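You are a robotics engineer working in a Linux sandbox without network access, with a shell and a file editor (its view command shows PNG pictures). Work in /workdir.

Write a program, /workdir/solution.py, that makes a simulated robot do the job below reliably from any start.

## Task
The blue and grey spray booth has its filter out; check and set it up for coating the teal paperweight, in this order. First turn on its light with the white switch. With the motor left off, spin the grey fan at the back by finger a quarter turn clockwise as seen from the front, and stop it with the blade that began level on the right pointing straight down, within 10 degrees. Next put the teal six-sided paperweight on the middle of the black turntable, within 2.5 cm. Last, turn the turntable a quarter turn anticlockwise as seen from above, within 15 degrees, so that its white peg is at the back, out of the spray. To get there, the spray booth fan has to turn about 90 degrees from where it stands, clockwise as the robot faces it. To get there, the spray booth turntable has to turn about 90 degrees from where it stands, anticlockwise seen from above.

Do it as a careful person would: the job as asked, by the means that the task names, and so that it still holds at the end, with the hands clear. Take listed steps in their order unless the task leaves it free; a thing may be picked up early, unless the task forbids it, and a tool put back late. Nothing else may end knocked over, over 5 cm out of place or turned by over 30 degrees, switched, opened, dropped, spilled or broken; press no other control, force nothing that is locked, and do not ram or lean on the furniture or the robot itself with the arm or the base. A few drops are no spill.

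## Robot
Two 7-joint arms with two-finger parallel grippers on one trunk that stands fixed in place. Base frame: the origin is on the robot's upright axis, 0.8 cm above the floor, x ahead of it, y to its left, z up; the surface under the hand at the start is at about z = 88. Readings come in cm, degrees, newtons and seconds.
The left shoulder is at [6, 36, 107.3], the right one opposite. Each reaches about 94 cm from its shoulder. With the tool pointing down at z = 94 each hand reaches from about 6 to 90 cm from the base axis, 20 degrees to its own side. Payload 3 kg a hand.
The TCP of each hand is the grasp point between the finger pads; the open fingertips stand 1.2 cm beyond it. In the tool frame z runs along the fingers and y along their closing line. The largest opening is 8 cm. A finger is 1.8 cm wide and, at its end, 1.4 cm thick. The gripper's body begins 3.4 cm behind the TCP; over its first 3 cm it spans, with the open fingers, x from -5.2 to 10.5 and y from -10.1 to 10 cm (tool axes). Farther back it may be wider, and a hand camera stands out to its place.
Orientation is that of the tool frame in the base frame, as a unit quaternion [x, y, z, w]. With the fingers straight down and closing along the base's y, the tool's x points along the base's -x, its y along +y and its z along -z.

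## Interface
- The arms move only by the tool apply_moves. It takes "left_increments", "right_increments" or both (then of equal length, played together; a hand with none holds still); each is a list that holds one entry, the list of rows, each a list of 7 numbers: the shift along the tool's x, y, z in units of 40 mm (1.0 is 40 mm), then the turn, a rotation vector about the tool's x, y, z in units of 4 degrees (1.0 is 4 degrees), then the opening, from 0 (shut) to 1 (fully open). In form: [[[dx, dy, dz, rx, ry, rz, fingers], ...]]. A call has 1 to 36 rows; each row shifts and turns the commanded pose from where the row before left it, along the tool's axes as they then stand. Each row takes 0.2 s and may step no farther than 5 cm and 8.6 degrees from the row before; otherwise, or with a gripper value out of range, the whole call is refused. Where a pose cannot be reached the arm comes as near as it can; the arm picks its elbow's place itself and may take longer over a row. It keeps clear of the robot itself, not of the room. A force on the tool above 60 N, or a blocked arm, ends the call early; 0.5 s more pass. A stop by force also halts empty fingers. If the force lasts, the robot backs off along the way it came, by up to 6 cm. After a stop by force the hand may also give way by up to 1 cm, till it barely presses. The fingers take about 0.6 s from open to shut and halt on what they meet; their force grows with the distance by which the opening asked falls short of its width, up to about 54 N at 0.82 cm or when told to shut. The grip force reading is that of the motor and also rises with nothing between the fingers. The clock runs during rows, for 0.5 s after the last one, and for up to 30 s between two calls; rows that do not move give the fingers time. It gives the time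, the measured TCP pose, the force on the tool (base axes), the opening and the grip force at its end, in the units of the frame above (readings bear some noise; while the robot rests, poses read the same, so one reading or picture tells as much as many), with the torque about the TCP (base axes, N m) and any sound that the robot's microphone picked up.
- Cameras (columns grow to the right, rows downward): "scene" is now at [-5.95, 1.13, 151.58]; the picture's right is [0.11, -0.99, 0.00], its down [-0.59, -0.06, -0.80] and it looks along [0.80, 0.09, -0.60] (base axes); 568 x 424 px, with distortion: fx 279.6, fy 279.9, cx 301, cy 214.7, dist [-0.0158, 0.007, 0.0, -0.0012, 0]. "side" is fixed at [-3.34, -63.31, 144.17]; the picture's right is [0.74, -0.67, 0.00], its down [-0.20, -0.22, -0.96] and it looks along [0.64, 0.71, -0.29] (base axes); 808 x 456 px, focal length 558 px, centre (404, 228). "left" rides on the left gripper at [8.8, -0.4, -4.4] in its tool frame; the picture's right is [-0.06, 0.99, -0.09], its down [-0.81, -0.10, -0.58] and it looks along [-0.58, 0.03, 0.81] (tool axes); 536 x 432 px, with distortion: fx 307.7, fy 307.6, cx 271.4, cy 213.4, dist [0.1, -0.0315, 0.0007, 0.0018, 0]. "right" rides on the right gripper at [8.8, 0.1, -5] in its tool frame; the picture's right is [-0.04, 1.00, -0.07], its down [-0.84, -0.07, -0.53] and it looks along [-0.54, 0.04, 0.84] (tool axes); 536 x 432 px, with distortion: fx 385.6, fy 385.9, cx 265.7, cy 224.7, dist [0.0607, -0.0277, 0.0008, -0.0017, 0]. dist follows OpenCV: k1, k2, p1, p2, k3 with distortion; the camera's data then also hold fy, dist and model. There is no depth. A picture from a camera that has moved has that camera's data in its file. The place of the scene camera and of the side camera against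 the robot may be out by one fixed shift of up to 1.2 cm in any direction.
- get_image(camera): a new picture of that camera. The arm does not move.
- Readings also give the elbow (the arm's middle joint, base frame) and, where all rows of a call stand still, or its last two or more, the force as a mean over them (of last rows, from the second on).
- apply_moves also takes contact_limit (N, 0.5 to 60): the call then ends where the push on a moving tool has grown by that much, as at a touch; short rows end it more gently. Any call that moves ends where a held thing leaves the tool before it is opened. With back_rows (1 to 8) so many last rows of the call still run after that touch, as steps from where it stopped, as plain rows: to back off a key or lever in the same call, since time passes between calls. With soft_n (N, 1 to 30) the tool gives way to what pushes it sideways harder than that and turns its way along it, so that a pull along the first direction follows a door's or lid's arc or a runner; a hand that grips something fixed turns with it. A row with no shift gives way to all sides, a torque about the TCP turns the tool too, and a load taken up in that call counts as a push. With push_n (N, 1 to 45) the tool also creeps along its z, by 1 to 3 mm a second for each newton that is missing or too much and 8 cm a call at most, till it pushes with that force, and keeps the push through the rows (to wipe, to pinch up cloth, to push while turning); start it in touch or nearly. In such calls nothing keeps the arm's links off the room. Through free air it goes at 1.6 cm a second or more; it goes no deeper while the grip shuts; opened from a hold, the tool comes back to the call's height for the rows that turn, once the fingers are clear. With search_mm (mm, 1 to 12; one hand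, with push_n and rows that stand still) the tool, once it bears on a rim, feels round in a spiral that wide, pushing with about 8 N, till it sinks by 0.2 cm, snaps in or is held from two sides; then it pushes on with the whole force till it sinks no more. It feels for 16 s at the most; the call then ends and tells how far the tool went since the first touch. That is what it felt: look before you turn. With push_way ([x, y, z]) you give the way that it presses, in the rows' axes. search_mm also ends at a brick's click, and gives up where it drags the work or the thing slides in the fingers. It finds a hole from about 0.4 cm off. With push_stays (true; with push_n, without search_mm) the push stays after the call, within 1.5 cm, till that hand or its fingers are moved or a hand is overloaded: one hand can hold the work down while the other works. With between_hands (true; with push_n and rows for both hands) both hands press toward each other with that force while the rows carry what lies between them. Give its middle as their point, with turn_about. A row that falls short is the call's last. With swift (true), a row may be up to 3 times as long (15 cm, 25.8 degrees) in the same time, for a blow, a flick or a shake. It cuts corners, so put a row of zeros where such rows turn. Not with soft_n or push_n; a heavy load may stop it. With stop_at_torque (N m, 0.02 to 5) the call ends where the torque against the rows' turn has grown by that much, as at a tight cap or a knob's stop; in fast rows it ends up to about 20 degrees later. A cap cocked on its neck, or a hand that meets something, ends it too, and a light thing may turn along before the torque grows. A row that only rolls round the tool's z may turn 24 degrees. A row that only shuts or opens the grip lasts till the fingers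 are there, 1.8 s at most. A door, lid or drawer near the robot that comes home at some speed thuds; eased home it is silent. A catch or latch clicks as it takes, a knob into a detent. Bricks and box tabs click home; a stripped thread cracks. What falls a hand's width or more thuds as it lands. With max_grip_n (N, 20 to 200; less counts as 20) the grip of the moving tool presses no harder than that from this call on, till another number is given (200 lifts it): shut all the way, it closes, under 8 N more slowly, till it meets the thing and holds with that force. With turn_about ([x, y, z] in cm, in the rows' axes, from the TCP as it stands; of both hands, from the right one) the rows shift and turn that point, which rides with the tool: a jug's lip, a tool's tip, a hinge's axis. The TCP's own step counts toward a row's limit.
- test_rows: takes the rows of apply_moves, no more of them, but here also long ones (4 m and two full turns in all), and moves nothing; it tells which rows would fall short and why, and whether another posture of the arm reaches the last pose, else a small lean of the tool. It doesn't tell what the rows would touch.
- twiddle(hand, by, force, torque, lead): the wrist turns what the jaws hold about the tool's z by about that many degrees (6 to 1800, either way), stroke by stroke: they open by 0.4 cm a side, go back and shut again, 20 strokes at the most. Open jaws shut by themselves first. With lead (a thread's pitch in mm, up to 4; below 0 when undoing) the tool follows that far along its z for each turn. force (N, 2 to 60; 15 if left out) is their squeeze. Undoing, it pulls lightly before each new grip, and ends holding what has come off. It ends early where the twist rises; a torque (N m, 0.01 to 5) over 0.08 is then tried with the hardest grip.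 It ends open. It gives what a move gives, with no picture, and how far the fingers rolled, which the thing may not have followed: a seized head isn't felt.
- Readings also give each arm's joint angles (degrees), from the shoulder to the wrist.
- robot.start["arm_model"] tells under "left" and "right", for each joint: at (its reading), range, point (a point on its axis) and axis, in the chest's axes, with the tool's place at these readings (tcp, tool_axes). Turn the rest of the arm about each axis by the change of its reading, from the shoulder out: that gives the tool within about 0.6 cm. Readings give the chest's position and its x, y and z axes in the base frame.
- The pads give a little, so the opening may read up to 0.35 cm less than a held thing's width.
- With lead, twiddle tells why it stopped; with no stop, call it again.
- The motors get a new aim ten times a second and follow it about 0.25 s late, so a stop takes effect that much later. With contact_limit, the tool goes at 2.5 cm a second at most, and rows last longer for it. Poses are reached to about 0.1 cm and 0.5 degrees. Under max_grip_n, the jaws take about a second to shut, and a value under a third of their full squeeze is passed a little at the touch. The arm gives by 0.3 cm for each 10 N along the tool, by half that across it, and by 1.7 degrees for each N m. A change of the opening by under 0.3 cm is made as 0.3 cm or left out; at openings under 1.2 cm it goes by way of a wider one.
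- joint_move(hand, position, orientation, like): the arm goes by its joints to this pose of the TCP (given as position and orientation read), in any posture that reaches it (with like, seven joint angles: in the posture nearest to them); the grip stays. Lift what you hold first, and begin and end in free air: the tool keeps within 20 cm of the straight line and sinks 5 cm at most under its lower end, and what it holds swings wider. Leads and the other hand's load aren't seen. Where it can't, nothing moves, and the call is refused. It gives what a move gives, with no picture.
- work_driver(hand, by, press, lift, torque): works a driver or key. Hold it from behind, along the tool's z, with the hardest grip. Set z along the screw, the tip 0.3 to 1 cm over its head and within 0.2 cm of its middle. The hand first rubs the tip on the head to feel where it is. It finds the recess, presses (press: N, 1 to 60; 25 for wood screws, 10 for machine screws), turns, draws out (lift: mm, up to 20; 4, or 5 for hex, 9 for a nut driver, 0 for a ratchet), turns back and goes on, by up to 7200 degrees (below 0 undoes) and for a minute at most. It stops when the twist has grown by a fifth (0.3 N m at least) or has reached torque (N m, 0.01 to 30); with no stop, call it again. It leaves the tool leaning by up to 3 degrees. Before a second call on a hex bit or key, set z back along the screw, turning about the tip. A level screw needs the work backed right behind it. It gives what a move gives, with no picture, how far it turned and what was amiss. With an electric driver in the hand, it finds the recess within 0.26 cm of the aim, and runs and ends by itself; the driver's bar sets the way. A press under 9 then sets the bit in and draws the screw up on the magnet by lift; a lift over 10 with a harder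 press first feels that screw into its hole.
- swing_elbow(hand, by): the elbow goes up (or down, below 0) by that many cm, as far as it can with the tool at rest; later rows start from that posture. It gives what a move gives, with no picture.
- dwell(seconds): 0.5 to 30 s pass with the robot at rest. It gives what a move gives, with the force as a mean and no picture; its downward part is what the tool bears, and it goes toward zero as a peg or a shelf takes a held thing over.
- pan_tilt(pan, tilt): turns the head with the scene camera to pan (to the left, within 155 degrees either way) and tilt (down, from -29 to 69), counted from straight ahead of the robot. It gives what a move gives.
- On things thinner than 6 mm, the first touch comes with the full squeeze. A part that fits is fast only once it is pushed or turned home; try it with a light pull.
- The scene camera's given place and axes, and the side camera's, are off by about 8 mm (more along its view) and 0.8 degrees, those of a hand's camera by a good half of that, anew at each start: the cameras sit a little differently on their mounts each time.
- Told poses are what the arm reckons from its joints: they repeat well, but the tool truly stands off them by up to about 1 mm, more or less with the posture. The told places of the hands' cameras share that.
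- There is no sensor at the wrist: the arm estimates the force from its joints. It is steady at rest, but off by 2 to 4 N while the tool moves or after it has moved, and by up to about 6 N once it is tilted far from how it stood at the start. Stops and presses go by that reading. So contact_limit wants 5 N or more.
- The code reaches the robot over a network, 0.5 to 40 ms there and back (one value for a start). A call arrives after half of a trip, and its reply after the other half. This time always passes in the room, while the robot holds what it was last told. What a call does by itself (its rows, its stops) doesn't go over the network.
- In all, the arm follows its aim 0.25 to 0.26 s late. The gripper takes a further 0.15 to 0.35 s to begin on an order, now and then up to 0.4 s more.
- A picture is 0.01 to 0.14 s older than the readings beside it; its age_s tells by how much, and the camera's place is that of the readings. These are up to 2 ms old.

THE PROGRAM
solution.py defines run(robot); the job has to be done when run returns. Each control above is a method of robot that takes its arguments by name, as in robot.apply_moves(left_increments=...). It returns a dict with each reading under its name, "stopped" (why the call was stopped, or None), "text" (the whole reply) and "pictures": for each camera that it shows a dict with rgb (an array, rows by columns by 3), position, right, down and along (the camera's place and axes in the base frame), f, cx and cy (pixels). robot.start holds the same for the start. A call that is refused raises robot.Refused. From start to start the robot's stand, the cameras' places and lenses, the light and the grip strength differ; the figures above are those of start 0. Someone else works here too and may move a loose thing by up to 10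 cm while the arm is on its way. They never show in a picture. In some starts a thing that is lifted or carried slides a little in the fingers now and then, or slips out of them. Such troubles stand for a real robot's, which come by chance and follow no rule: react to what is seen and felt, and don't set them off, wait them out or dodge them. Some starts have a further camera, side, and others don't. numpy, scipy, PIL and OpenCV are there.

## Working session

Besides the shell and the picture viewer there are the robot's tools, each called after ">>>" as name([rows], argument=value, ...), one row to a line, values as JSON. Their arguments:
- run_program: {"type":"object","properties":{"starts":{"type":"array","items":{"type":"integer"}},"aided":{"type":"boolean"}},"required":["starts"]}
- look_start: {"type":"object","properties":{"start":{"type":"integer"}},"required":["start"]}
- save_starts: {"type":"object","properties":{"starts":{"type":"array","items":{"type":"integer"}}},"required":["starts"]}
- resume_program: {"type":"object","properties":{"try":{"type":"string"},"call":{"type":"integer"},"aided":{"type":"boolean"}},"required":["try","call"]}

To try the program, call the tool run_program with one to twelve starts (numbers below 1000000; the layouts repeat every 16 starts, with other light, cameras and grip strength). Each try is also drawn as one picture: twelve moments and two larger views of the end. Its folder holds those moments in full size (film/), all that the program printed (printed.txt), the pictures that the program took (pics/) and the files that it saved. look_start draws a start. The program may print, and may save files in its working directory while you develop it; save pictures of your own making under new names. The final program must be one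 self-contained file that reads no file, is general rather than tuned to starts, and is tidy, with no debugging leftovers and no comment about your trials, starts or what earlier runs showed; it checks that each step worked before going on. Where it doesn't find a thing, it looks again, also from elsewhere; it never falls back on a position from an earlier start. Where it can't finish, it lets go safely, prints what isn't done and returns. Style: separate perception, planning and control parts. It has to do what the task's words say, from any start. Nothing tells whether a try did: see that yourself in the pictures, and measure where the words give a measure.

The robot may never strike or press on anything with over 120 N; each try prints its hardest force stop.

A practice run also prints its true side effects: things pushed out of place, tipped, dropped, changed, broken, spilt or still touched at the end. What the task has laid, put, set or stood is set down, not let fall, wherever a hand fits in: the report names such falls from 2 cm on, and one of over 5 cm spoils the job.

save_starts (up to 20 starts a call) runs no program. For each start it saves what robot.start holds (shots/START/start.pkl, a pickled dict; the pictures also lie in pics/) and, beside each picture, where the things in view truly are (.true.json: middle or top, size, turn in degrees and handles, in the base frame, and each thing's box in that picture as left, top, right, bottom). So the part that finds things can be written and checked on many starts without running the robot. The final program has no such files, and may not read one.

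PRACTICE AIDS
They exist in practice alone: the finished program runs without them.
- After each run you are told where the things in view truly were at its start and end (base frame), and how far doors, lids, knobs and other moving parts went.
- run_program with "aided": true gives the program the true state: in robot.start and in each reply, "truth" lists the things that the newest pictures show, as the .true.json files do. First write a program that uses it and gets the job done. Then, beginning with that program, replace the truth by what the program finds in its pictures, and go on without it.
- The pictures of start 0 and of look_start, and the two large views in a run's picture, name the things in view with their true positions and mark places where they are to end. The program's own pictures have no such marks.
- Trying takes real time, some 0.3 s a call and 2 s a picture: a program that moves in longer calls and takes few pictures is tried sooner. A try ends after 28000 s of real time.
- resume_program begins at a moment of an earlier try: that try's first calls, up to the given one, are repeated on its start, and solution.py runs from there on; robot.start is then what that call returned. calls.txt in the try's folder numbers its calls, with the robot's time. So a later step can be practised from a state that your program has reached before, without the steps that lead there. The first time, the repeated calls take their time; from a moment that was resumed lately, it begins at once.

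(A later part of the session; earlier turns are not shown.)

```bash
cd /workdir && cat src/d_plan.py
```

```text
# ======================================================================================================
# Planning
# ======================================================================================================

READY = np.radians([10, -20, 5, 125, 0, 60, 0])  # the elbow up and the hand ahead
PARKED = np.radians([-20, -35, 0, 90, 0, 120, 0])  # the hand high and out to its side
FULL_OPENING, FINGERTIP, FINGER_HALF_WIDTH, FINGER_THICKNESS = 8.0, 1.2, 0.9, 1.4
LEAVING = 8.0  # how far the hand draws back from what it has set down
HAND_BULK = np.array([[0, -6, -6], [0, 6, -6], [6, 0, -6], [0, 0, -3]])  # the hand as a few balls like the links'
CAMERA_PLACE, CAMERA_TILT = (8.8, 0.0, -4.7), 34.0


def hand_balls(opening):
    """Balls (x, y, z, radius) that cover the hand, in tool axes. The last six are the fingers."""
    balls = [(x, y, -4.05, 0.7) for x in (-1.4, 1.4) for y in np.linspace(-9.5, 9.5, 13)]
    balls += [(0, y, -7.4, 2.9) for y in np.linspace(-7.4, 7.4, 5)]
    balls += [(-4.5, y, z, 0.8) for y in (-1, 1) for z in (-5.6, -7.5)]
    balls += [(9, 0, -6.0, 2.3), (6, 0, -8, 1.6), (0, 5.5, -12, 3), (0, -5.5, -12, 3)]
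    for side in (-1, 1):
        balls += [(0, side * (opening / 2 + y), z, r) for y, z, r in ((1.4, -2.7, 1.3), (0.8, -1.1, 1), (0.7, 0.3, 1))]
    return np.array(balls)


class Arm:
    """Kinematics of one arm, for many postures at once."""

    LEVER = 30.0  # cm of shift that weigh as much as one radian of turn
    FIRST_WRIST_BALL = 15

    def __init__(self, start, side):
        model = start["arm_model"][side]
        chest, origin = np.array(start["chest axes"]).T, np.array(start["chest position"])
        self.side = side
        self.home = np.radians(model["at"])
        self.low, self.high = np.radians(model["range"]).T
        self.axis = unit(np.array(model["axis"]) @ chest.T)
        self.point = np.array(model["point"]) @ chest.T + origin
        self.tcp = chest @ model["tcp"] + origin
        self.tool = Rotation.from_matrix(chest @ np.array(model["tool_axes"]).T).as_matrix()
        self.skew = [np.cross(np.eye(3), axis) for axis in self.axis]
        self._cover_links()

    def _cover_links(self):
        shoulder, elbow, wrist, flange = self.point[[1, 3, 4, 6]]
        mirror = np.sign(self.axis[0, 2])
        upper, fore, strut, along = mirror * self.axis[[2, 4, 5, 6]]
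        balls = [(1, shoulder + k * self.axis[1], 6) for k in (-7, 0, 7)]
        balls += [(1, shoulder + k * upper, 6) for k in (12, 20, 27)]
        balls += [(2, elbow + k * self.axis[3], 6) for k in (-6.5, 0, 6.5)]
        balls += [(4, wrist - back * fore + out * strut, r) for back, out, r in (
            (33, 0, 6), (28, 0, 6), (22, 0, 5.8), (18, 5, 5), (13, 8.2, 3.6), (7, 9.2, 3.6),
            (0, 8, 5.4), (0, 4, 5.2), (0, 0, 5.2))]
        balls += [(5, flange - k * along, 5) for k in (3.5, 9, 14.5)]
        self.link, self.ball, self.radius = (np.array(column) for column in zip(*balls))

    def _links(self, q):
        turn, shift = np.broadcast_to(np.eye(3), (len(q), 3, 3)), np.zeros((len(q), 3))
        turns, shifts = [], []
        for angle, skew, point in zip((q - self.home).T[..., None, None], self.skew, self.point):
            onward = turn @ (np.eye(3) + np.sin(angle) * skew + (1 - np.cos(angle)) * (skew @ skew))
            turn, shift = onward, shift + (turn - onward) @ point
            turns.append(turn)
            shifts.append(shift)
        return np.stack(turns, 1), np.stack(shifts, 1)

    def shape(self, q):
        """TCP, tool axes and the centres of the links' balls."""
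        turns, shifts = self._links(q)
        balls = np.einsum("nkij,kj->nki", turns[:, self.link], self.ball) + shifts[:, self.link]
        return turns[:, 6] @ self.tcp + shifts[:, 6], turns[:, 6] @ self.tool, balls

    def solve(self, q, position, frame, steps):
        """Go from q to a pose with the least joint motion, as the robot does. Returns postures and misses (cm)."""
        for step in range(steps + 1):
            turns, shifts = self._links(q)
            tcp = turns[:, 6] @ self.tcp + shifts[:, 6]
            left = frame @ (turns[:, 6] @ self.tool).transpose(0, 2, 1)
            sine = (left[:, [2, 0, 1], [1, 2, 0]] - left[:, [1, 2, 0], [2, 0, 1]]) / 2
            size = np.linalg.norm(sine, axis=1) + 1e-12
            angle = np.arctan2(size, (np.trace(left, axis1=1, axis2=2) - 1) / 2)
            error = np.c_[(position - tcp) / self.LEVER, sine * (angle / size)[:, None]]
            if step == steps:
                return q, self.LEVER * np.linalg.norm(error, axis=1)
            axes = np.einsum("nkij,kj->nki", turns, self.axis)
            levers = tcp[:, None] - np.einsum("nkij,kj->nki", turns, self.point) - shifts
            effect = np.concatenate([np.cross(axes, levers) / self.LEVER, axes], 2)
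            normal = effect.transpose(0, 2, 1) @ effect + 0.002 * np.eye(6)
            change = (effect @ np.linalg.solve(normal, error[..., None]))[..., 0]
            change /= np.maximum(1, np.abs(change).max(1, keepdims=True) / 0.6)
            q = np.clip(q + change, self.low, self.high)


def nearest(these, those):
    """Least distance between two sets of points, for each of many cases."""
    squares = (these ** 2).sum(2)[:, :, None] + (those ** 2).sum(2)[:, None] - 2 * these @ those.transpose(0, 2, 1)
    return np.sqrt(np.maximum(squares.min((1, 2)), 0))


class Room:
    """What one arm has to keep clear of. Margins are in cm for the hand; the arm's links want twice as much."""

    def __init__(self, booth, arm, other_balls, loose):
        self.booth, self.arm, self.other = booth, arm, other_balls
        boxes = {name: np.reshape(bounds, (3, 2)) * booth.scale[:, None] for name, bounds in KEEP_OUT.items()}
        for name, (foot, radius, height) in loose.items():
            boxes[name] = booth.offsets(foot)[:, None] + [[-radius, radius], [-radius, radius], [-5, height]]
        self.names = [*boxes, "trunk", "mast"]
        corners = np.array(list(boxes.values()), np.float32)
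        self.middle, self.half = corners.mean(2), np.ptp(corners, axis=2) / 2

    def _gaps(self, centres, radii):
        local = self.booth.offsets(centres).astype(np.float32)
        x, y, z = (np.abs(local[..., i, None] - self.middle[:, i]) - self.half[:, i] for i in range(3))
        outside = np.sqrt(np.maximum(x, 0) ** 2 + np.maximum(y, 0) ** 2 + np.maximum(z, 0) ** 2)
        boxes = outside + np.minimum(np.maximum(np.maximum(x, y), z), 0)
        x, y, z = np.split(centres.astype(np.float32), 3, axis=-1)
        trunk, mast = np.maximum(x - 21, z - float(self.arm.point[0, 2]) + 32), np.hypot(x + 12, y) - 13
        return np.concatenate([boxes, trunk, mast], -1) - radii[:, None].astype(np.float32)

    def hand_margin(self, tcp, frame, opening=0.0, touching=()):
        if len(tcp) > 200:
            return np.concatenate([self.hand_margin(tcp[i:i + 200], frame[i:i + 200], opening, touching)
                                   for i in range(0, len(tcp), 200)])
        balls = hand_balls(opening)
        gaps = self._gaps(tcp[:, None] + balls[:, :3] @ frame.transpose(0, 2, 1), balls[:, 3])
        gaps[:, -6:, np.isin(self.names, touching)] = np.inf
        return gaps.min((1, 2))

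    def arm_margin(self, q):
        arm = self.arm
        tcp, frame, balls = arm.shape(q)
        hand = tcp[:, None] + HAND_BULK @ frame.transpose(0, 2, 1)
        moving = np.concatenate([balls[:, 3:], hand], 1)
        pedestal = np.broadcast_to(arm.point[0] - np.outer([10, 20, 28], UP), (len(q), 3, 3))
        inner, outer = np.concatenate([balls[:, :6], pedestal], 1), moving[:, arm.FIRST_WRIST_BALL - 3:]
        gaps = [
            self._gaps(balls[:, 3:], arm.radius[3:]).min((1, 2)),
            nearest(outer, inner) - 13,
            nearest(moving, self.other[None]) - 16,
        ]
        joints = np.degrees(np.minimum(q - arm.low, arm.high - q).min(1))
        bend = np.degrees(q[:, 3]) - 28  # the elbow must not go through straight
        return np.minimum(np.min(gaps, 0) / 2, np.minimum(joints, bend) / 7)


class Motion:
    """A family of tool paths. path maps columns of parameters to positions (n, k, 3) and tool axes (n, k, 3, 3)."""

    opening = 0.0
    touching = ()  # what the fingers may come near
    moving = ()  # what goes along with the hand
    least, enough = 0.6, 2.0  # margins
    tries = 500

    def paths(self, choices):
        positions, frames = self.path(**dict(zip(self.bounds, choices.T[..., None])))
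        shape = len(choices), positions.shape[-2], 3
        return np.broadcast_to(positions, shape), np.broadcast_to(frames, shape + (3,))

    def poses(self, choice):
        return list(zip(*(part[0] for part in self.paths(choice[None]))))

    def liking(self, choices):
        """Where there is room to spare, the middle of the bounds is preferred."""
        low, high = np.array(list(self.bounds.values()), float).T
        return -0.3 * (((choices - low) / (high - low) - 0.5) ** 2).sum(1)


class Viewing(Motion):
    """Aim the hand's camera at a point."""

    def __init__(self, booth, target, distance, dip, heading=(-30, 30), spin=(-90, 270), enough=4.0):
        self.booth, self.target, self.enough = booth, target, enough
        self.bounds = {"distance": distance, "dip": dip, "heading": heading, "spin": spin}

    def path(self, distance, dip, heading, spin):
        gaze = tool_frame(self.booth.yaw + heading, dip, spin)
        frames = gaze @ Rotation.from_euler("y", CAMERA_TILT, degrees=True).as_matrix()
        return self.target - distance[..., None] * gaze[..., 2] - turned(frames, CAMERA_PLACE), frames


class Pressing(Motion):
    """Bring the edge of the shut fingers to the upper half of the white switch: look, stand near, touch."""

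    touching = ("switches", "fascia", "roof")
    bounds = {"heading": (-5, 5), "pitch": (50, 70)}

    def __init__(self, booth):
        self.booth = booth

    def path(self, heading, pitch):
        frames = tool_frame(self.booth.yaw + heading, pitch, 180)
        spot = self.booth.place([SWITCH_FRONT, WHITE_SWITCH, SWITCH_HIGH - 0.55])
        way = np.array([[-13, 2, 6], [-2, 0, 0], [0.4, 0, 0]]) @ self.booth.axes.T
        return spot + way - turned(frames, [-FINGER_HALF_WIDTH, 0, FINGERTIP]), frames


class Stroking(Motion):
    """Turn the fan with the shut fingertips: look, stand near, dip in beside a blade, push (3), draw out, look."""

    touching = ("fan",)
    least, enough, tries = 0.5, 1.3, 3000
    bounds = {"heading": (-35, 35), "pitch": (-28, 28), "roll": (-180, 180), "veer": (-8, 8), "nod": (-8, 8),
              "twist": (-25, 25), "radius": (4.6, 6.4), "blade": (-0.49, 4.49)}
    DIP = 0.7

    def __init__(self, booth, angle, by):
        self.booth, self.angle, self.by = booth, angle, by

    def liking(self, choices):
        return -(choices[:, :2] ** 2).sum(1) / 10000

    def path(self, heading, pitch, roll, veer, nod, twist, radius, blade):
        booth, done = self.booth, np.array([0, 0, 0, 1 / 3, 2 / 3, 1, 1, 1])
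        depth = np.array([-15, -4, *[self.DIP] * 4, -4, -15])
        gap = np.array([0.8, 0.8, 0.8, 0, 0, 0, 0.8, 0.8])
        swing = 2 * done - 1
        frames = tool_frame(booth.yaw + heading + swing * veer, pitch + swing * nod, roll + swing * twist)
        angles = self.angle + BLADE_SPACING * blade.round() + done * self.by
        across = np.einsum("nkij,nki->nkj", frames, booth.spoke(angles + 90))
        finger = np.abs(across) @ [FINGER_HALF_WIDTH, FINGER_THICKNESS, 0] + gap
        edge = BLADE_HALF_WIDTH * cos(BLADE_TWIST) * booth.fan_scale
        # Clockwise the fingers meet the blade's front edge, anticlockwise its sloping face.
        beside = edge + 0.2 + finger if self.by < 0 else edge - self.DIP * cos(BLADE_TWIST) / sin(BLADE_TWIST) - finger
        return booth.on_blade(angles, vectors(depth, radius, beside)) - FINGERTIP * frames[..., 2], frames


class Carrying(Motion):
    """Take the paperweight by two flats to the turntable: look, stand near, grasp, carry low (3), set down, leave."""

    opening = FULL_OPENING
    touching = ("bench", "floor", "turntable")
    moving = ("paperweight",)
    bounds = {"face": (-2.49, 2.49), "heading": (-60, 60), "pitch": (28, 75)}
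    CLEARANCE = 1.2

    def __init__(self, booth, weight, turn):
        """Of the paperweight's six alike turns, the one nearest to turn is used."""
        self.booth, self.weight, self.turn = booth, weight, turn + wrap(weight.turn - turn, 60)

    def path(self, face, heading, pitch):
        booth, weight = self.booth, self.weight
        first = self.turn + 60 * face.round()
        frames = tool_frame(first + (booth.yaw + heading - first) * [0, 0, 0, 0, 0.4, 1, 1, 1], pitch, 0)
        frames[:, :4] = weight.lean @ frames[:, :4]
        held = 0.62 * weight.height * UP
        grasp, goal = weight.foot + weight.lean @ held, booth.origin + held
        over = goal + self.CLEARANCE * UP
        outward = (grasp - goal) * [1, 1, 0]
        brink = over + outward / max(1, np.linalg.norm(outward) / (TABLE_RADIUS * booth.scale[0] + 4))
        places = np.array([grasp + 2 * UP, grasp, grasp, grasp + 2.2 * UP, brink, over, goal, goal + UP])
        return places - np.array([13, 5.5, 0, 0, 0, 0, 0, LEAVING])[:, None] * frames[..., 2], frames


class Dragging(Motion):
    """Turn the turntable with the shut fingertips on its top: stand over it, near, touch, drag (6), lift."""

    touching = ("floor", "turntable")
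    bounds = {"heading": (-40, 40), "follow": (0, 1), "pitch": (35, 75), "middle": (130, 230)}

    def __init__(self, booth, by):
        self.booth, self.by = booth, by

    def path(self, heading, follow, pitch, middle):
        done = self.by * np.r_[-0.5, -0.5, np.linspace(-0.5, 0.5, 7), 0.5]
        frames = tool_frame(self.booth.yaw + heading + follow * done, pitch, 0)
        places = self.booth.on_table(middle + done, TABLE_RADIUS - 2.3, np.r_[10, 1.5, np.zeros(7), 10])
        return places - turned(frames, [-FINGER_HALF_WIDTH, 0, FINGERTIP]), frames


Plan = namedtuple("Plan", "margin side choice posture")


def plan_motion(room, now, motion, rng):
    """Choose a motion's parameters and the posture to begin it in, for the most room all along it."""
    arm = room.arm
    low, high = np.array(list(motion.bounds.values()), float).T

    def hand_margin(positions, frames):
        margins = room.hand_margin(positions.reshape(-1, 3), frames.reshape(-1, 3, 3), motion.opening, motion.touching)
        return margins.reshape(len(positions), -1).min(1)

    def follow(candidates):
        choices = np.clip(candidates[:, 7:], low, high)
        positions, frames = motion.paths(choices)
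        q, postures, miss = candidates[:, :7], [], 0
        for k in range(positions.shape[1]):
            q, short = arm.solve(q, positions[:, k], frames[:, k], 4 if k else 6)
            postures.append(q)
            miss = np.maximum(miss, short)
        postures = np.stack(postures, 1)
        margins = [hand_margin(positions, frames), room.arm_margin(postures.reshape(-1, 7)).reshape(len(q), -1).min(1)]
        return choices, postures, np.minimum(margins, motion.enough) - 2 * np.maximum(miss - 0.03, 0)

    def score(candidates):
        choices, postures, margins = follow(candidates)
        effort = 0.06 * np.linalg.norm(postures[:, 0] - now, axis=1)
        effort += 0.05 * ((postures - READY)[..., [0, 2]] ** 2).sum(2).mean(1)
        effort += 0.05 * np.linalg.norm(np.diff(postures, axis=1), axis=2).sum(1)
        return margins.min(0) + 0.1 * margins.sum(0) - effort + motion.liking(choices), np.c_[postures[:, 0], choices]

    choices = rng.uniform(low, high, (4 * motion.tries, len(low)))
    roomy = np.argsort(-np.minimum(hand_margin(*motion.paths(choices)), motion.enough))[:motion.tries // 4]
    choices = np.repeat(choices[roomy], 4, axis=0)
    seeds = now + rng.uniform(0, 1.3, (len(choices), 1)) * rng.standard_normal((len(choices), 7))
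    positions, frames = motion.paths(choices)
    seeds, _ = arm.solve(np.clip(seeds, arm.low, arm.high), positions[:, 0], frames[:, 0], 20)
    _, best = evolve(score, np.c_[seeds, choices], np.r_[np.full(7, 0.3), (high - low) / 8], rng)
    choices, postures, margins = follow(best[:1])
    return Plan(margins.min(), arm.side, choices[0], postures[0, 0])


SWEEP = np.array([55, 55, 40, 40, 22, 22, 11.0])  # about the cm that the hand moves for a radian of each joint


def plan_transit(room, start, goal, rng):
    """Postures that lead from start to goal with room to spare: two trees grow till they meet. None if they do not."""

    def margin(q):
        return np.minimum(room.hand_margin(*room.arm.shape(q)[:2]), room.arm_margin(q))

    def apart(these, those):
        return cdist(these * SWEEP, those * SWEEP)

    def clear(q):
        return margin(q) >= np.minimum(wanted, (at_ends + 0.04 * apart(q, ends)).min(1))

    def line(a, b, spacing):
        return np.linspace(a, b, 2 + int(np.linalg.norm((b - a) * SWEEP) / spacing))

    def joined(a, b):
        return clear(line(a, b, 10)).all() and clear(line(a, b, 1.5)).all()

    def grow(nodes, parents):
        aims = rng.dirichlet([0.4, 0.4, 0.3], 24) @ np.array([start, goal, READY])
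        aims[::3] = nodes[rng.integers(len(nodes), size=8)]
        aims += rng.uniform(0.1, 0.8, (24, 1)) * rng.standard_normal((24, 7))
        roots = apart(aims, nodes).argmin(1)
        ways = unit((aims - nodes[roots]) * SWEEP) / SWEEP
        twigs = nodes[roots, None] + np.arange(2, 25, 2)[:, None] * ways[:, None]
        lengths = clear(twigs.reshape(-1, 7)).reshape(24, -1).cumprod(1).sum(1)
        grown = lengths > 1
        return np.r_[nodes, twigs[grown, lengths[grown] - 2]], np.r_[parents, roots[grown]]

    def to_root(tree, index):
        return [tree[0][index]] + (to_root(tree, tree[1][index]) if index else [])

    def shortened(route):
        points = np.concatenate([route[:1]] + [line(a, b, 8)[1:] for a, b in zip(route, route[1:])])
        kept = [0]
        while kept[-1] < len(points) - 1:
            onward = range(len(points) - 1, kept[-1] + 1, -1)
            kept.append(next((i for i in onward if joined(points[kept[-1]], points[i])), kept[-1] + 1))
        return points[kept]

    ends = np.array([start, goal])
    at_ends = margin(ends) - 0.3
    trees = [(end[None], np.zeros(1, int)) for end in ends]
    for wanted in np.linspace(2.5, 1.2, 400):
        if len(trees[0][0]) == 1 and joined(start, goal):
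            return ends
        old = [len(nodes) for nodes, _ in trees]
        trees = [grow(*tree) for tree in trees]
        gaps = apart(trees[0][0], trees[1][0])
        gaps[:old[0], :old[1]] = np.inf
        for a, b in zip(*np.unravel_index(np.argsort(gaps, axis=None)[:3], gaps.shape)):
            if joined(trees[0][0][a], trees[1][0][b]):
                route = np.array(to_root(trees[0], a)[::-1] + to_root(trees[1], b))
                return shortened(shortened(route[::-1])[::-1])
    return None
```

```bash
cd /workdir && cat src/e_control.py src/f_job.py; cat dev/dbg.py dev/build.sh dev/sum.py
```

```text
# ======================================================================================================
# Control
# ======================================================================================================

class Body:
    """The robot's calls, with its latest readings."""

    def __init__(self, robot):
        self.robot, self.readings = robot, dict(robot.start)
        self.hands = {side: Hand(self, Arm(robot.start, side)) for side in ("right", "left")}

    def call(self, control, **arguments):
        reply = getattr(self.robot, control)(**arguments)
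        self.readings.update(reply)
        return reply

    def view(self, camera):
        """A new picture; in a hand's picture its own fingers are blanked."""
        view = View(camera, self.call("get_image", camera=camera)["pictures"][camera])
        if camera in self.hands:
            (position, frame), half = self.hands[camera].pose, self.hands[camera].opening / 2
            for side in (-1, 1):
                view.hide(position + box(-1.5, 1.5, side * (half - 0.7), side * (half + 3), -3, 1.7) @ frame.T)
        return view


class Hand:
    """Moves of one hand, given in the base frame."""

    def __init__(self, body, arm):
        self.body, self.arm, self.side = body, arm, arm.side
        self.fingers = min(1.0, self.opening / FULL_OPENING)
        self.aim = self.pose

    def _read(self, name):
        return np.array(self.body.readings[f"{self.side}_{name}"], float)

    @property
    def pose(self):
        return self._read("position"), Rotation.from_quat(self._read("orientation")).as_matrix()

    @property
    def joints(self):
        return np.radians(self._read("joint angles"))

    @property
    def opening(self):
        return float(self._read("opening"))

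    @property
    def holding(self):
        return self.fingers == 0 and self.opening > 2.5

    def _play(self, rows, **options):
        return self.body.call("apply_moves", **{f"{self.side}_increments": [rows]}, **options)

    def glide(self, poses, step=2.5, **options):
        """Go through poses in straight lines, step cm a row. Returns the last reply; a stop ends the move."""
        position, frame = self.aim
        rows = []
        for target, target_frame in poses:
            turn = Rotation.from_matrix(frame.T @ target_frame).as_rotvec(degrees=True)
            count = int(max(np.linalg.norm(target - position) / step, np.linalg.norm(turn) / 6)) + 1
            for _ in range(count):
                rows.append(np.r_[frame.T @ (target - position) / count / 4, turn / count / 4, self.fingers].tolist())
                frame = frame @ Rotation.from_rotvec(turn / count, degrees=True).as_matrix()
            position = target
        for first in range(0, len(rows), 36):
            reply = self._play(rows[first:first + 36], **options)
            if reply["stopped"]:
                break
        arrived = not reply["stopped"] and np.linalg.norm(self.pose[0] - position) < 0.8
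        self.aim = (position, frame) if arrived else self.pose
        return reply

    def shift(self, by, **options):
        return self.glide([(self.aim[0] + by, self.aim[1])], **options)

    def grip(self, opening, **options):
        if self.fingers != opening / FULL_OPENING:
            self.fingers = opening / FULL_OPENING
            self._play([[0, 0, 0, 0, 0, 0, self.fingers]] * 2, **options)

    def let_go(self):
        """Lower what is held till it stands, open, and draw back."""
        if self.holding:
            self.shift(-5 * UP, step=0.2, contact_limit=6)
        self.grip(FULL_OPENING)
        self.shift(UP - LEAVING * self.aim[1][:, 2], step=1.5)

    def swing(self, route):
        """Follow a route of postures in hops short enough to keep to it. Tells whether the arm got to its end."""
        for begin, end in zip(route, route[1:]):
            hops = int(max(np.linalg.norm((end - begin) * SWEEP) / 22, np.abs(end - begin).max() / 0.6)) + 1
            for q in np.linspace(begin, end, hops + 1)[1:]:
                tcp, frame, balls = self.arm.shape(q[None])
                try:
                    reply = self.body.call("joint_move", hand=self.side, position=tcp[0].tolist(),
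                                           orientation=Rotation.from_matrix(frame[0]).as_quat().tolist(),
                                           like=np.degrees(q).tolist())
                except self.body.robot.Refused:
                    return False
                self.aim = self.pose if reply["stopped"] else (tcp[0], frame[0])
                astray = np.linalg.norm(self.arm.shape(self.joints[None])[2] - balls, axis=2).max()
                if reply["stopped"] or astray > 5:
                    return False
        return True


# ======================================================================================================
# The job
# ======================================================================================================

class Job:
    """The steps, each of which looks, acts and looks again till it has worked."""

    def __init__(self, robot):
        self.body, self.sight, self.rng = Body(robot), Sight(), np.random.default_rng(0)
        self.hand = self.body.hands["right"]  # the one at work; the other is parked
        self.loose = {}  # name: (foot, radius, height) of things to keep clear of

    # ---- getting about

    def other(self, hand):
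        return self.body.hands["left" if hand.side == "right" else "right"]

    def room(self, hand, other_posture, moving=()):
        tcp, frame, balls = self.other(hand).arm.shape(other_posture[None])
        loose = {name: thing for name, thing in self.loose.items() if name not in moving}
        return Room(self.sight.booth, hand.arm, np.r_[balls[0], tcp + HAND_BULK @ frame[0].T], loose)

    def plan(self, hand, motion):
        return plan_motion(self.room(hand, PARKED, motion.moving), hand.joints, motion, self.rng)

    def go(self, hand, posture):
        hand.grip(0)
        for _ in range(3):
            route = plan_transit(self.room(hand, self.other(hand).joints), hand.joints, posture, self.rng)
            if route is not None and hand.swing(route):
                return True
        return False

    def park(self, hand):
        return np.abs(hand.joints - PARKED).max() < 0.1 or self.go(hand, PARKED)

    def begin(self, motion):
        """Bring a hand to where a motion begins: the hand at work, unless the other one has clearly more room."""
        for _ in range(3):
            plan = self.plan(self.hand, motion)
            if plan.margin < 1.1:
                rival = self.plan(self.other(self.hand), motion)
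                plan = rival if rival.margin > plan.margin + 0.2 else plan
            hand = self.body.hands[plan.side]
            if plan.margin >= motion.least and self.park(self.other(hand)):
                self.hand = hand
                if self.go(hand, plan.posture):
                    hand.grip(motion.opening)
                    return plan.choice
        raise Unfinished("no arm gets there with room to spare")

    # ---- looking

    def look(self):
        return self.sight.mounted(self.body.view(self.hand.side))

    def look_at(self, target, **bounds):
        self.begin(Viewing(self.sight.booth, self.sight.booth.place(target), **bounds))
        return self.look()

    def seek(self, name, finder, target, **bounds):
        """What a finder makes of the hand's view; failing that, of views of the target from other places."""
        found = finder(self.look())
        for heading in ((-15, 15), (10, 35), (-35, -10)):
            if found is None:
                found = finder(self.look_at(target, heading=heading, **bounds))
        if found is None:
            raise Unfinished(f"the {name} is not to be seen")
        return found

    def seek_fan(self, near):
        """The angle of the blade that is nearest to an angle."""
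        angle = self.seek("fan", self.sight.fan_angle, (FAN_FRONT, 0, FAN_HEIGHT), distance=(35, 50), dip=(0, 25))
        return near + wrap(angle - near, BLADE_SPACING)

    def seek_peg(self, weight):
        return self.seek("peg", lambda view: self.sight.peg_angle(view, weight), (0, 0, 0), distance=(24, 36), dip=(45, 70))

    def seek_paperweight(self, known):
        return self.seek("paperweight", lambda view: self.sight.paperweight(view, known), (LIP - 3, 0, 0),
                         distance=(36, 50), dip=(50, 85))

    # ---- steps

    def survey(self):
        body, sight = self.body, self.sight
        if not sight.find_booth(body.view("scene"), self.rng):
            for pan, tilt in ((0, 35), (-20, 30), (20, 30), (0, 48), (0, 20)):
                body.call("pan_tilt", pan=pan, tilt=tilt)
                if sight.find_booth(body.view("scene"), self.rng):
                    break
            else:
                raise Unfinished("the booth is not to be seen")
        sight.size_up([body.view(side) for side in body.hands])
        self.loose = {"paperweight": (sight.booth.place([LIP - 8, 0, BENCH]), 14, 6),
                      "peg": (sight.booth.origin, TABLE_RADIUS, PEG_HEIGHT)}
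        inside = (6, 0, 13)
        self.hand = body.hands["left"]
        sight.size_up([self.look_at(inside, distance=(38, 58), dip=(15, 35), heading=(-30, -10), spin=(200, 260), enough=7)])
        self.hand = body.hands["right"]
        for spin in ((80, 130), (150, 210), (230, 280)):
            if sight.add(self.look_at(inside, distance=(26, 50), dip=(5, 30), heading=(15, 40), spin=spin)):
                return
        raise Unfinished("the views of the booth do not agree")

    def switch_light_on(self):
        self.survey()
        choice = self.begin(Pressing(self.sight.booth))
        before = self.look()
        self.sight.add(before)
        lookout, near, _ = Pressing(self.sight.booth).poses(choice)
        for force in (16, 30, 46):
            self.hand.glide([near])
            self.hand.shift(self.sight.booth.inward * (2.7 + force / 25), step=0.2, contact_limit=force)
            self.hand.glide([near, lookout])
            if self.sight.lightness(self.look()) > self.sight.lightness(before) + 0.08:
                return
        raise Unfinished("the booth stays dark")

    def turn_fan(self):
        sight, goal = self.sight, -90.0
        angle = self.seek_fan(0.0)
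        for stroke in range(9):
            if abs(goal - angle) <= (3.5 if stroke < 5 else 7):
                return
            by = (goal - angle) / np.ceil(abs(goal - angle) / 52)
            choice = self.begin(Stroking(sight.booth, angle, by))
            if stroke == 0:
                sight.add(self.look())
            poses, hand = Stroking(sight.booth, angle, by).poses(choice), self.hand
            hand.glide(poses[1:2], contact_limit=12)
            if not hand.glide(poses[2:3], step=0.4, contact_limit=8)["stopped"]:
                hand.glide(poses[3:6], step=0.3, contact_limit=12 + 2 * stroke)
            hand.shift(poses[6][0] - poses[5][0], step=1)
            hand.shift(poses[7][0] - poses[6][0])
            angle = self.seek_fan(angle + by / 2)
        raise Unfinished("the fan does not come to its mark")

    def place_paperweight(self):
        sight = self.sight
        weight = self.seek_paperweight(None)
        self.loose["peg"] = sight.booth.on_table(self.seek_peg(weight), PEG_ORBIT), 1, PEG_HEIGHT
        for _ in range(10):
            self.weight, self.loose["paperweight"] = weight, (weight.foot, 0.6 * weight.width, 1.15 * weight.height)
            if np.linalg.norm(weight.foot - sight.booth.origin) < 1.3:
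                return
            self.fetch(weight)
            weight = self.seek_paperweight(weight)
        raise Unfinished("the paperweight does not stay on the middle of the turntable")

    def fetch(self, weight):
        """One try at it. Gives up, with the hand clear, where the paperweight has been moved or slips out."""
        booth = self.sight.booth
        motion = Carrying(booth, weight, booth.yaw)
        choice, hand = self.begin(motion), self.hand
        lookout = hand.aim
        for stage in (1, 2):
            seen = self.sight.paperweight(self.look(), weight)
            if seen is None or np.linalg.norm(seen.foot - weight.foot) > 2 or abs(wrap(seen.turn - weight.turn, 60)) > 12:
                hand.glide([lookout])
                return
            weight, poses = seen, Carrying(booth, seen, motion.turn).poses(choice)
            if hand.glide(poses[1:stage + 1], step=1, contact_limit=10)["stopped"]:
                hand.glide([poses[1], lookout])
                return
        hand.grip(0, max_grip_n=40)
        for pose in poses[3:6]:
            if hand.holding:
                hand.glide([pose], step=1.2)
        hand.let_go()

    def turn_table(self):
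        booth = self.sight.booth
        angle = self.seek_peg(self.weight)
        for push in (8, 8, 14, 20, 26, 26):
            if abs(angle) <= 5:
                return
            for i, on_the_way in enumerate(np.linspace(angle, 0, 5)):
                self.loose[f"peg {i}"] = booth.on_table(on_the_way, PEG_ORBIT), 1.5, PEG_HEIGHT
            motion = Dragging(booth, -angle)
            poses, hand = motion.poses(self.begin(motion)), self.hand
            hand.glide(poses[1:2])
            hand.shift(-2.5 * UP, step=0.2, contact_limit=5)
            lower = hand.aim[0] - poses[2][0]
            hand.glide([(position + lower, frame) for position, frame in poses[3:-1]], step=0.5,
                       push_n=push, push_way=(-UP @ hand.aim[1]).tolist())
            hand.shift(10 * UP)
            angle = self.seek_peg(self.weight)
        if abs(angle) > 11:
            raise Unfinished("the turntable does not come to its mark")

    def stand_clear(self):
        if self.hand.holding:
            self.hand.let_go()
        if self.sight.values is not None:
            self.park(self.hand)


def run(robot):
    job = Job(robot)
    steps = {"turning on the light": job.switch_light_on, "turning the fan": job.turn_fan,
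             "placing the paperweight": job.place_paperweight, "turning the turntable": job.turn_table}
    try:
        for name in list(steps):
            steps[name]()
            del steps[name]
    except (Unfinished, robot.Refused) as trouble:
        print(f"Not done: {', '.join(steps)} ({trouble}).")
    job.stand_clear()


import pickle,time,builtins
np.set_printoptions(precision=2,suppress=True,linewidth=200)
_log=open('log.txt','w')
def log(*a): builtins.print(*a,file=_log,flush=True)
_call=Body.call;_n=[0];_T={}
def _logged(self,control,**a):
    _n[0]+=1
    try: r=_call(self,control,**a)
    except self.robot.Refused as e:
        log('   ',_n[0],control,'REFUSED',e,np.round(a.get('like',0)));raise
    _T.update({t['name']:t for t in r.get('truth',[])})
    if control=='joint_move':
        s=a['hand'];A=self.hands[s].arm;q=np.array(r[s+'_joint angles'])
        d=np.linalg.norm(np.diff(A.shape(np.radians([q,a['like']]))[2],axis=0),axis=2).max()
        log('   ',_n[0],'jm',s,q.round(),'dev','%.1fcm'%d,'t',r['clock'],r['stopped'] or '',r.get('heard',''))
    elif control=='apply_moves':
        s='left' if 'left_increments' in a else 'right'
        log('   ',_n[0],'mv',s,r[s+'_position'],np.round(r[s+'_joint angles']),'F',r[s+'_ft_force'],'op',r[s+'_opening'],'t',r['clock'],(r['stopped'] or '')[:130],r.get('heard',''))
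    elif control=='get_image':
        pickle.dump({**self.readings,'pictures':r['pictures'],'sight':_T.get('sight')},open(f'v{_n[0]:03d}.pkl','wb'));log('   ',_n[0],'img',a['camera'])
    return r
Body.call=_logged
def _wrap(cls,name,show):
    f=getattr(cls,name)
    def g(self,*a,**k):
        t=time.time();r=f(self,*a,**k);log(name,show(self,r,*a),'(%.1fs)'%(time.time()-t));return r
    setattr(cls,name,g)
def _booth(s,r,*a):
    if s.values is None: return None
    _T['sight']=s.values;b=s.booth;return f"{r} tt {b.origin} sw {b.place([-7.05,-17.55,35.8])} fan {b.place([22.4,0,17.1])} {s.values[3:8].round(3).tolist()} L {s.values[14:17]} R {s.values[20:23]}"
for _m in('find_booth','size_up','add'): _wrap(Sight,_m,_booth)
_wrap(Sight,'lightness',lambda s,r,*a:r)
_wrap(Sight,'fan_angle',lambda s,r,*a:(r,_T.get('spray booth fan',{}).get('now')))
_wrap(Sight,'peg_angle',lambda s,r,*a:(r,_T.get('spray booth turntable',{}).get('now')))
_wrap(Sight,'paperweight',lambda s,r,*a:r and f"{r.foot} turn {r.turn:.1f} size {r.size} lean {r.lean[:2,2]} { {k:v for k,v in _T.get('dull resin paperweight',{}).items() if k in('centre','yaw','size','tilt')} }")
_wrap(Job,'plan',lambda s,r,h,m:f"{type(m).__name__} {r.side} margin {r.margin:.2f} {r.choice} {np.degrees(r.posture).round()} by {getattr(m,'by','')}")
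_wrap(Job,'go',lambda s,r,*a:r)
_wrap(Job,'seek_fan',lambda s,r,*a:r)
cd /workdir; cat src/[a-f]_*.py > solution.py; [ "$1" = final ] || cat dev/dbg.py >> solution.py; python -m pyflakes solution.py 2>/dev/null; python -c "import ast;ast.parse(open('solution.py').read())"; wc -l solution.py
import sys,re
for run in sys.argv[1:]:
    out=[]
    for l in open(run+'/log.txt'):
        if l.startswith('plan'): w=l.split();out.append(w[1][0]+w[2][0]+w[4][:-1])
        elif l.startswith('seek_fan'): out.append('fan%.0f'%float(l.split()[1]))
        elif l.startswith('peg_angle'): m=re.search(r'float64\(([-\d.e]+)',l);out.append('peg%.0f'%float(m[1]) if m else 'peg?')
        elif l.startswith('fan_angle (None'): out.append('fan?')
        elif l.startswith('paperweight'): out.append('pw?' if 'None' in l[:18] else 'pw')
        elif l.startswith('lightness'): out.append('L%.2f'%float(l.split()[1]))
        elif re.match('(go|add|find_booth) False',l): out.append(l.split()[0].upper()+'-FALSE')
        elif 'REFUSED' in l: out.append('REFUSED')
        elif 'stopped' in l or re.search(r' t [\d.]+ +\S',l):
            out.append('<%s:%s>'%(l.split()[0],'SLIP' if 'left the tool' in l else 'touch'+(' thud' if 'thud' in l else '') if 'changed by' in l else re.split(r' t [\d.]+ ',l)[1].strip()[:60]))
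    print(run.split('/')[-1],*out)
```

```bash
cd /workdir && sed -n 1,60p runs/013_start23/log.txt | cut -c1-260; ls runs/013_start23; sed -n 20,35p runs/013_start23/calls.txt | cut -c1-400
```

```text
    1 img scene
find_booth True tt [60.14  2.58 89.73] sw [ 54.58 -16.24 122.91] fan [ 83.27   4.77 105.58] [5.421, 1.037, 1.038, 0.927, 0.006] L [0. 0. 0.] R [0. 0. 0.] (4.9s)
    2 img right
    3 img left
size_up None tt [61.87  3.38 87.11] sw [ 56.37 -15.66 120.82] fan [ 85.14   5.7  103.21] [5.68, 1.044, 1.049, 0.942, -0.027] L [-0.05 -0.19 -0.51] R [-0.09  0.21 -0.34] (7.0s)
plan Viewing left margin 7.00 [ 41.96  35.   -16.92 218.87] [ 53. -21.  -2. 125. -36.  73.  21.] by  (0.5s)
    4 mv right [47.06, -24.23, 134.1] [  6. -19.   8.  99.   3. 100.  14.] F [-0.2, 0.0, 0.0] op 0.0 t 7.5  
    5 jm right [ -7. -27.   4.  94.   1. 110.   7.] dev 0.1cm t 9.3  
    6 jm right [-19. -35.  -0.  90.  -0. 120.   1.] dev 0.3cm t 10.5  
go True (8.9s)
    7 mv left [32.54, 8.48, 142.99] [ 34. -18.   8.  83.   3. 115.  43.] F [0.7, -0.7, 0.7] op 0.0 t 12.2  
    8 jm left [ 41. -19.   5. 104. -16.  94.  32.] dev 0.4cm t 13.5  
    9 jm left [ 50. -21.   0. 125. -35.  72.  21.] dev 0.5cm t 14.8  
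go True (5.0s)
    10 img left
size_up None tt [61.93  3.38 86.72] sw [ 56.37 -15.74 120.57] fan [ 85.31   5.67 102.89] [5.594, 1.049, 1.053, 0.946, -0.0] L [ 0.06 -0.27 -0.52] R [-0.16  0.06 -0.27] (3.4s)
plan Viewing right margin 4.00 [ 35.39  21.17  25.18 107.76] [ 24. -20.  23. 146. -81.  40.  28.] by  (0.3s)
    11 jm left [ 32. -24.   1. 116. -26.  84.  15.] dev 0.1cm t 19.8  
    12 jm left [ 16. -28.  -0. 107. -18.  96.  11.] dev 0.2cm t 21.7  
    13 jm left [ -2. -32.  -0.  99.  -8. 108.   5.] dev 0.1cm t 22.9  
    14 jm left [-19. -35.  -0.  90.  -0. 120.   0.] dev 0.3cm t 24.9  
go True (10.6s)
    15 jm right [ -7. -32.   6. 105. -19.  94.   8.] dev 0.1cm t 26.9  
    16 jm right [  5. -29.  12. 120. -38.  69.  15.] dev 0.2cm t 28.3  
    17 jm right [ 17. -26.  19. 136. -57.  43.  23.] dev 0.3cm t 29.7  
    18 jm right [ 23. -20.  24. 146. -81.  39.  29.] dev 0.2cm t 31.0  
go True (6.4s)
    19 img right
add True tt [62.07  3.35 86.62] sw [ 56.45 -15.81 120.55] fan [ 85.54   5.61 102.83] [5.495, 1.053, 1.056, 0.948, -0.035] L [ 0.12 -0.3  -0.47] R [-0.18  0.08 -0.44] (0.7s)
plan Pressing right margin 2.00 [-1.33 66.14] [ 25. -39.   7. 131.  -7.  67.  29.] by  (1.2s)
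    20 jm right [ 24. -27.  18. 141. -56.  48.  29.] dev 0.1cm t 33.7  
    21 jm right [ 24. -33.  13. 136. -31.  57.  29.] dev 0.3cm t 35.1  
    22 jm right [ 24. -39.   8. 131.  -6.  66.  29.] dev 0.3cm t 36.4  
go True (5.7s)
    23 img right
add True tt [62.09  3.35 86.56] sw [ 56.57 -15.69 120.18] fan [ 85.41   5.66 102.62] [5.674, 1.046, 1.048, 0.939, 0.045] L [-0.02 -0.54 -0.06] R [-0.02  0.11 -0.02] (0.9s)
    24 mv right [52.59, -16.13, 121.67] [ 21. -23.   4. 128.  -8.  52.  25.] F [-1.6, -0.8, 0.7] op 0.0 t 38.9  
    25 mv right [54.48, -15.96, 121.58] [ 20. -19.   4. 125.  -8.  52.  24.] F [-5.5, 0.4, 0.8] op 0.0 t 42.0 stopped in row 13 (right hand): the force on the tool changed by as much as was asked; the commanded pose now lies on the row's li 
    26 mv right [41.59, -15.19, 127.57] [ 23. -39.   8. 132.  -6.  66.  28.] F [0.5, 0.9, 1.6] op 0.0 t 43.9  
    27 img right
lightness 4.4942935307820635 (0.0s)
lightness 4.436075210571289 (0.0s)
    28 mv right [52.79, -16.0, 121.66] [ 20. -22.   5. 128.  -8.  52.  24.] F [-1.3, 0.6, 1.9] op 0.0 t 45.7  
    29 mv right [54.76, -15.86, 121.93] [ 19. -19.   5. 124.  -8.  52.  23.] F [-6.9, -1.3, 3.8] op 0.0 t 49.1 stopped in row 15 (right hand): the force on the tool changed by as much as was asked; the commanded pose now lies on the row's li click
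    30 mv right [41.59, -15.15, 127.24] [ 22. -39.   9. 132.  -5.  65.  27.] F [0.9, -1.0, 2.4] op 0.0 t 51.0  
    31 img right
lightness 4.599977493286133 (0.0s)
lightness 4.436075210571289 (0.0s)
    32 img right
fan_angle (np.float64(0.08226952723572728), None) (0.1s)
seek_fan 0.08226952723573078 (0.5s)
plan Stroking right margin 1.03 [ -3.36 -19.5   48.86  -5.61   0.48  14.55   4.85   0.91] [  67.   32.  -29.  108. -139.   67.   19.] by -45.04113476361786 (6.9s)
plan Stroking left margin 0.95 [16.85 -4.52 56.65 -3.47 -3.46  5.24  4.63  2.07] [  53.   25.  -18.  116. -108.   69.  -86.] by -45.04113476361786 (11.2s)
    33 jm right [ 36. -26.   4. 131. -36.  67.  19.] dev 0.1cm t 60.6  
    34 jm right [ 48. -14.   0. 130. -66.  68.  11.] dev 0.2cm t 62.0  
    35 jm right [ 49.  -0.   6. 128. -97.  70.   2.] dev 1.5cm t 63.4  
    36 jm right [  64.   11.  -10.  126. -115.   67.    2.] dev 0.2cm t 64.6  
    37 jm right [  65.   21.  -19.  117. -127.   67.   10.] dev 0.3cm t 65.6  
    38 jm right [  66.   31.  -27.  108. -139.   67.   19.] dev 0.4cm t 66.6  
go True (14.1s)
calls.txt
film
film.png
log.txt
pics
printed.txt
solution.py
v001.pkl
v002.pkl
v003.pkl
v010.pkl
v019.pkl
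v023.pkl
v027.pkl
v031.pkl
v032.pkl
v039.pkl
v045.pkl
v052.pkl
v053.pkl
v059.pkl
v060.pkl
v064.pkl
v066.pkl
v075.pkl
v076.pkl
v083.pkl
20 33.7 s joint_move
21 35.1 s joint_move
22 36.4 s joint_move
23 36.4 s get_image
24 38.9 s apply_moves
25 42.0 s apply_moves
26 43.9 s apply_moves
27 43.9 s get_image
28 45.7 s apply_moves
29 49.1 s apply_moves
30 51.0 s apply_moves
31 51.1 s get_image
32 51.1 s get_image
33 60.6 s joint_move
34 62.0 s joint_move
35 63.4 s joint_move
```

```bash
cd /workdir && cat dev/lib.py dev/fail.py dev/t7.py dev/t5.py dev/sub.py dev/mont.py; grep -h lightness runs/01[123]_*/log.txt | awk '{print $2}' | paste - - | awk '{printf "%.2f ", $1-$2}'
```

```text
import sys,glob,pickle,time
sys.path.insert(0,'/workdir/dev')
for f in ('a_head','b_booth','c_see'): exec(compile(open(f'/workdir/src/{f}.py').read(),f'/workdir/src/{f}.py','exec'))
from mont import mont
from tr import truth
np.set_printoptions(precision=2,suppress=True,linewidth=200)
def true_values(T):
    tt=T['top of the spray booth turntable'];sh=tt['size'][0]/11.7
    return np.array([*tt['top'],tt['yaw']+90,sh,sh,(T['spray booth light switch']['centre'][2]-tt['top'][2])/35.8])
def draw(v,S,back=[],z=2,spacing=1.):
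    im=cv2.resize(np.nan_to_num(v.rgb[...,::-1],nan=255).astype(np.uint8),None,fx=z,fy=z,interpolation=cv2.INTER_CUBIC);o=Outline(v,S,back,4,spacing)
    P=v.project(o._points(o._corners(S)));m=o.misses(v,S)
    for p,n,e,s in zip(P,o.normals,m,o.seen):
        q=lambda x:tuple(np.round(((x+.5)*z-.5)*16).astype(int).tolist())
        if s: cv2.line(im,q(p),q(p-n*e*5),(0,255,255),1,cv2.LINE_AA,4)
        cv2.circle(im,q(p),20,(0,255,0) if s else (0,0,255),-1,cv2.LINE_AA,4)
    return im
import sys,re,pickle,numpy as np
sys.path.insert(0,'/workdir/dev')
from mont import mont
ims=[];lab=[]
for run in sys.argv[3:]:
    n=None;k=0
    for l in open(f'/workdir/runs/{run}/log.txt'):
        m=re.match(r'\s+(\d+) img',l)
        if m: n=int(m[1])
        if re.match(sys.argv[1],l) and k<int(sys.argv[2]):
            k+=1;p=list(pickle.load(open(f'/workdir/runs/{run}/v{n:03d}.pkl','rb'))['pictures'].values())[0];ims.append(np.ascontiguousarray(p['rgb'][...,::-1]));lab.append(f'{run[9:]}:{n} {l[:3]} {l[11:22]}')
mont(ims,4,'/workdir/dev/m1.png',.7,lab)
from lib import *
import re
exec(compile(open('/workdir/src/d_plan.py').read(),'d_plan','exec'));exec(open('/workdir/src/e_control.py').read())
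_f=fit_edges;last=[]
def fit_edges(*a,**k):
    r=_f(*a,**k);last.append('%d/%d'%tuple(r[1].sum(0)));return r
import lib;lib.fit_edges=fit_edges
def view(d):
    class R:
        start=d
        def get_image(camera): return d
    return Body(R).view(list(d['pictures'])[0])
if __name__=='__main__':
  for run in sys.argv[1:]:
    F=sorted(glob.glob(f'{run}/v*.pkl'));V=[view(pickle.load(open(f,'rb'))) for f in F]
    S=Sight();S.find_booth(V[0],np.random.default_rng(0));S.size_up(V[1:3]);S.size_up(V[3:4]);[S.add(V[i]) for i in(4,5,8)];print(run);old=None
    for f,v in zip(F,V):
        last.clear();w=S.paperweight(S.mounted(v));l=list(last)
        o=(w and (w.foot.round(0).tolist()))
        if l and (o!=old or w is None or max(eval(x) if x[-2:]!='/0' else 0 for x in l)<.85): print('  ',f[-7:-4],w and np.r_[w.foot,w.turn,w.size].round(1),*l)
        old=o if w else old
from lib import *
for s in range(int(sys.argv[1]),int(sys.argv[2])):
    d=pickle.load(open(f'/workdir/shots/{s}/start.pkl','rb'));T=truth(s);tv=true_values(T)
    V=[View(c,d['pictures'][c]) for c in CAMERAS];S=Sight();t=time.time()
    if not S.find_booth(V,np.random.default_rng(0)): print(s,'NONE');continue
    S.values,c=S._fit(S.values,(3,));w=S.paperweight(V[0]);pw=T['dull resin paperweight']
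    print(s,(S.values[:7]-tv)*[1,1,1,1,100,100,100],*['%d/%d'%tuple(k) for k in c],'pw',None if w is None else np.r_[w.foot[:2]-pw['centre'][:2],wrap(w.values[3]-pw['yaw']+90,60),w.width-pw['size'][0],w.height-pw['size'][2]].round(1),'peg',w and np.round(S.peg_angle(V[0],w) or 999),'%.0fs'%(time.time()-t),flush=True)
def sub(f,*pairs):
    s=open(f).read()
    for a,b in zip(pairs[::2],pairs[1::2]):
        assert a in s,a
        s=s.replace(a,b)
    open(f,'w').write(s)
import cv2,numpy as np,sys
def mont(files,cols,out,scale=1.0,labels=None):
    ims=[cv2.imread(f) if isinstance(f,str) else f for f in files]
    ims=[cv2.resize(i,None,fx=scale,fy=scale,interpolation=cv2.INTER_AREA if scale<1 else cv2.INTER_CUBIC) for i in ims]
    h=max(i.shape[0] for i in ims);w=max(i.shape[1] for i in ims)
    rows=(len(ims)+cols-1)//cols
    M=np.zeros((rows*h,cols*w,3),np.uint8)
    for k,i in enumerate(ims):
        r,c=divmod(k,cols);M[r*h:r*h+i.shape[0],c*w:c*w+i.shape[1]]=i
        cv2.putText(M,str(labels[k] if labels else k),(c*w+5,r*h+20),0,0.6,(0,255,255),2)
    cv2.imwrite(out,M)
if __name__=='__main__':
    fs=sys.argv[4:]
    mont(fs,int(sys.argv[2]),sys.argv[1],float(sys.argv[3]),[ '/'.join(f.split('/')[-3::2])[-24:] for f in fs])
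0.35 0.38 -0.12 0.10 0.40 0.18 -0.10 0.44 0.23 0.12 0.39 0.34 0.30 0.32 0.06 0.16 0.36 0.47 -0.09 0.22 0.32 -0.00 0.28 
```

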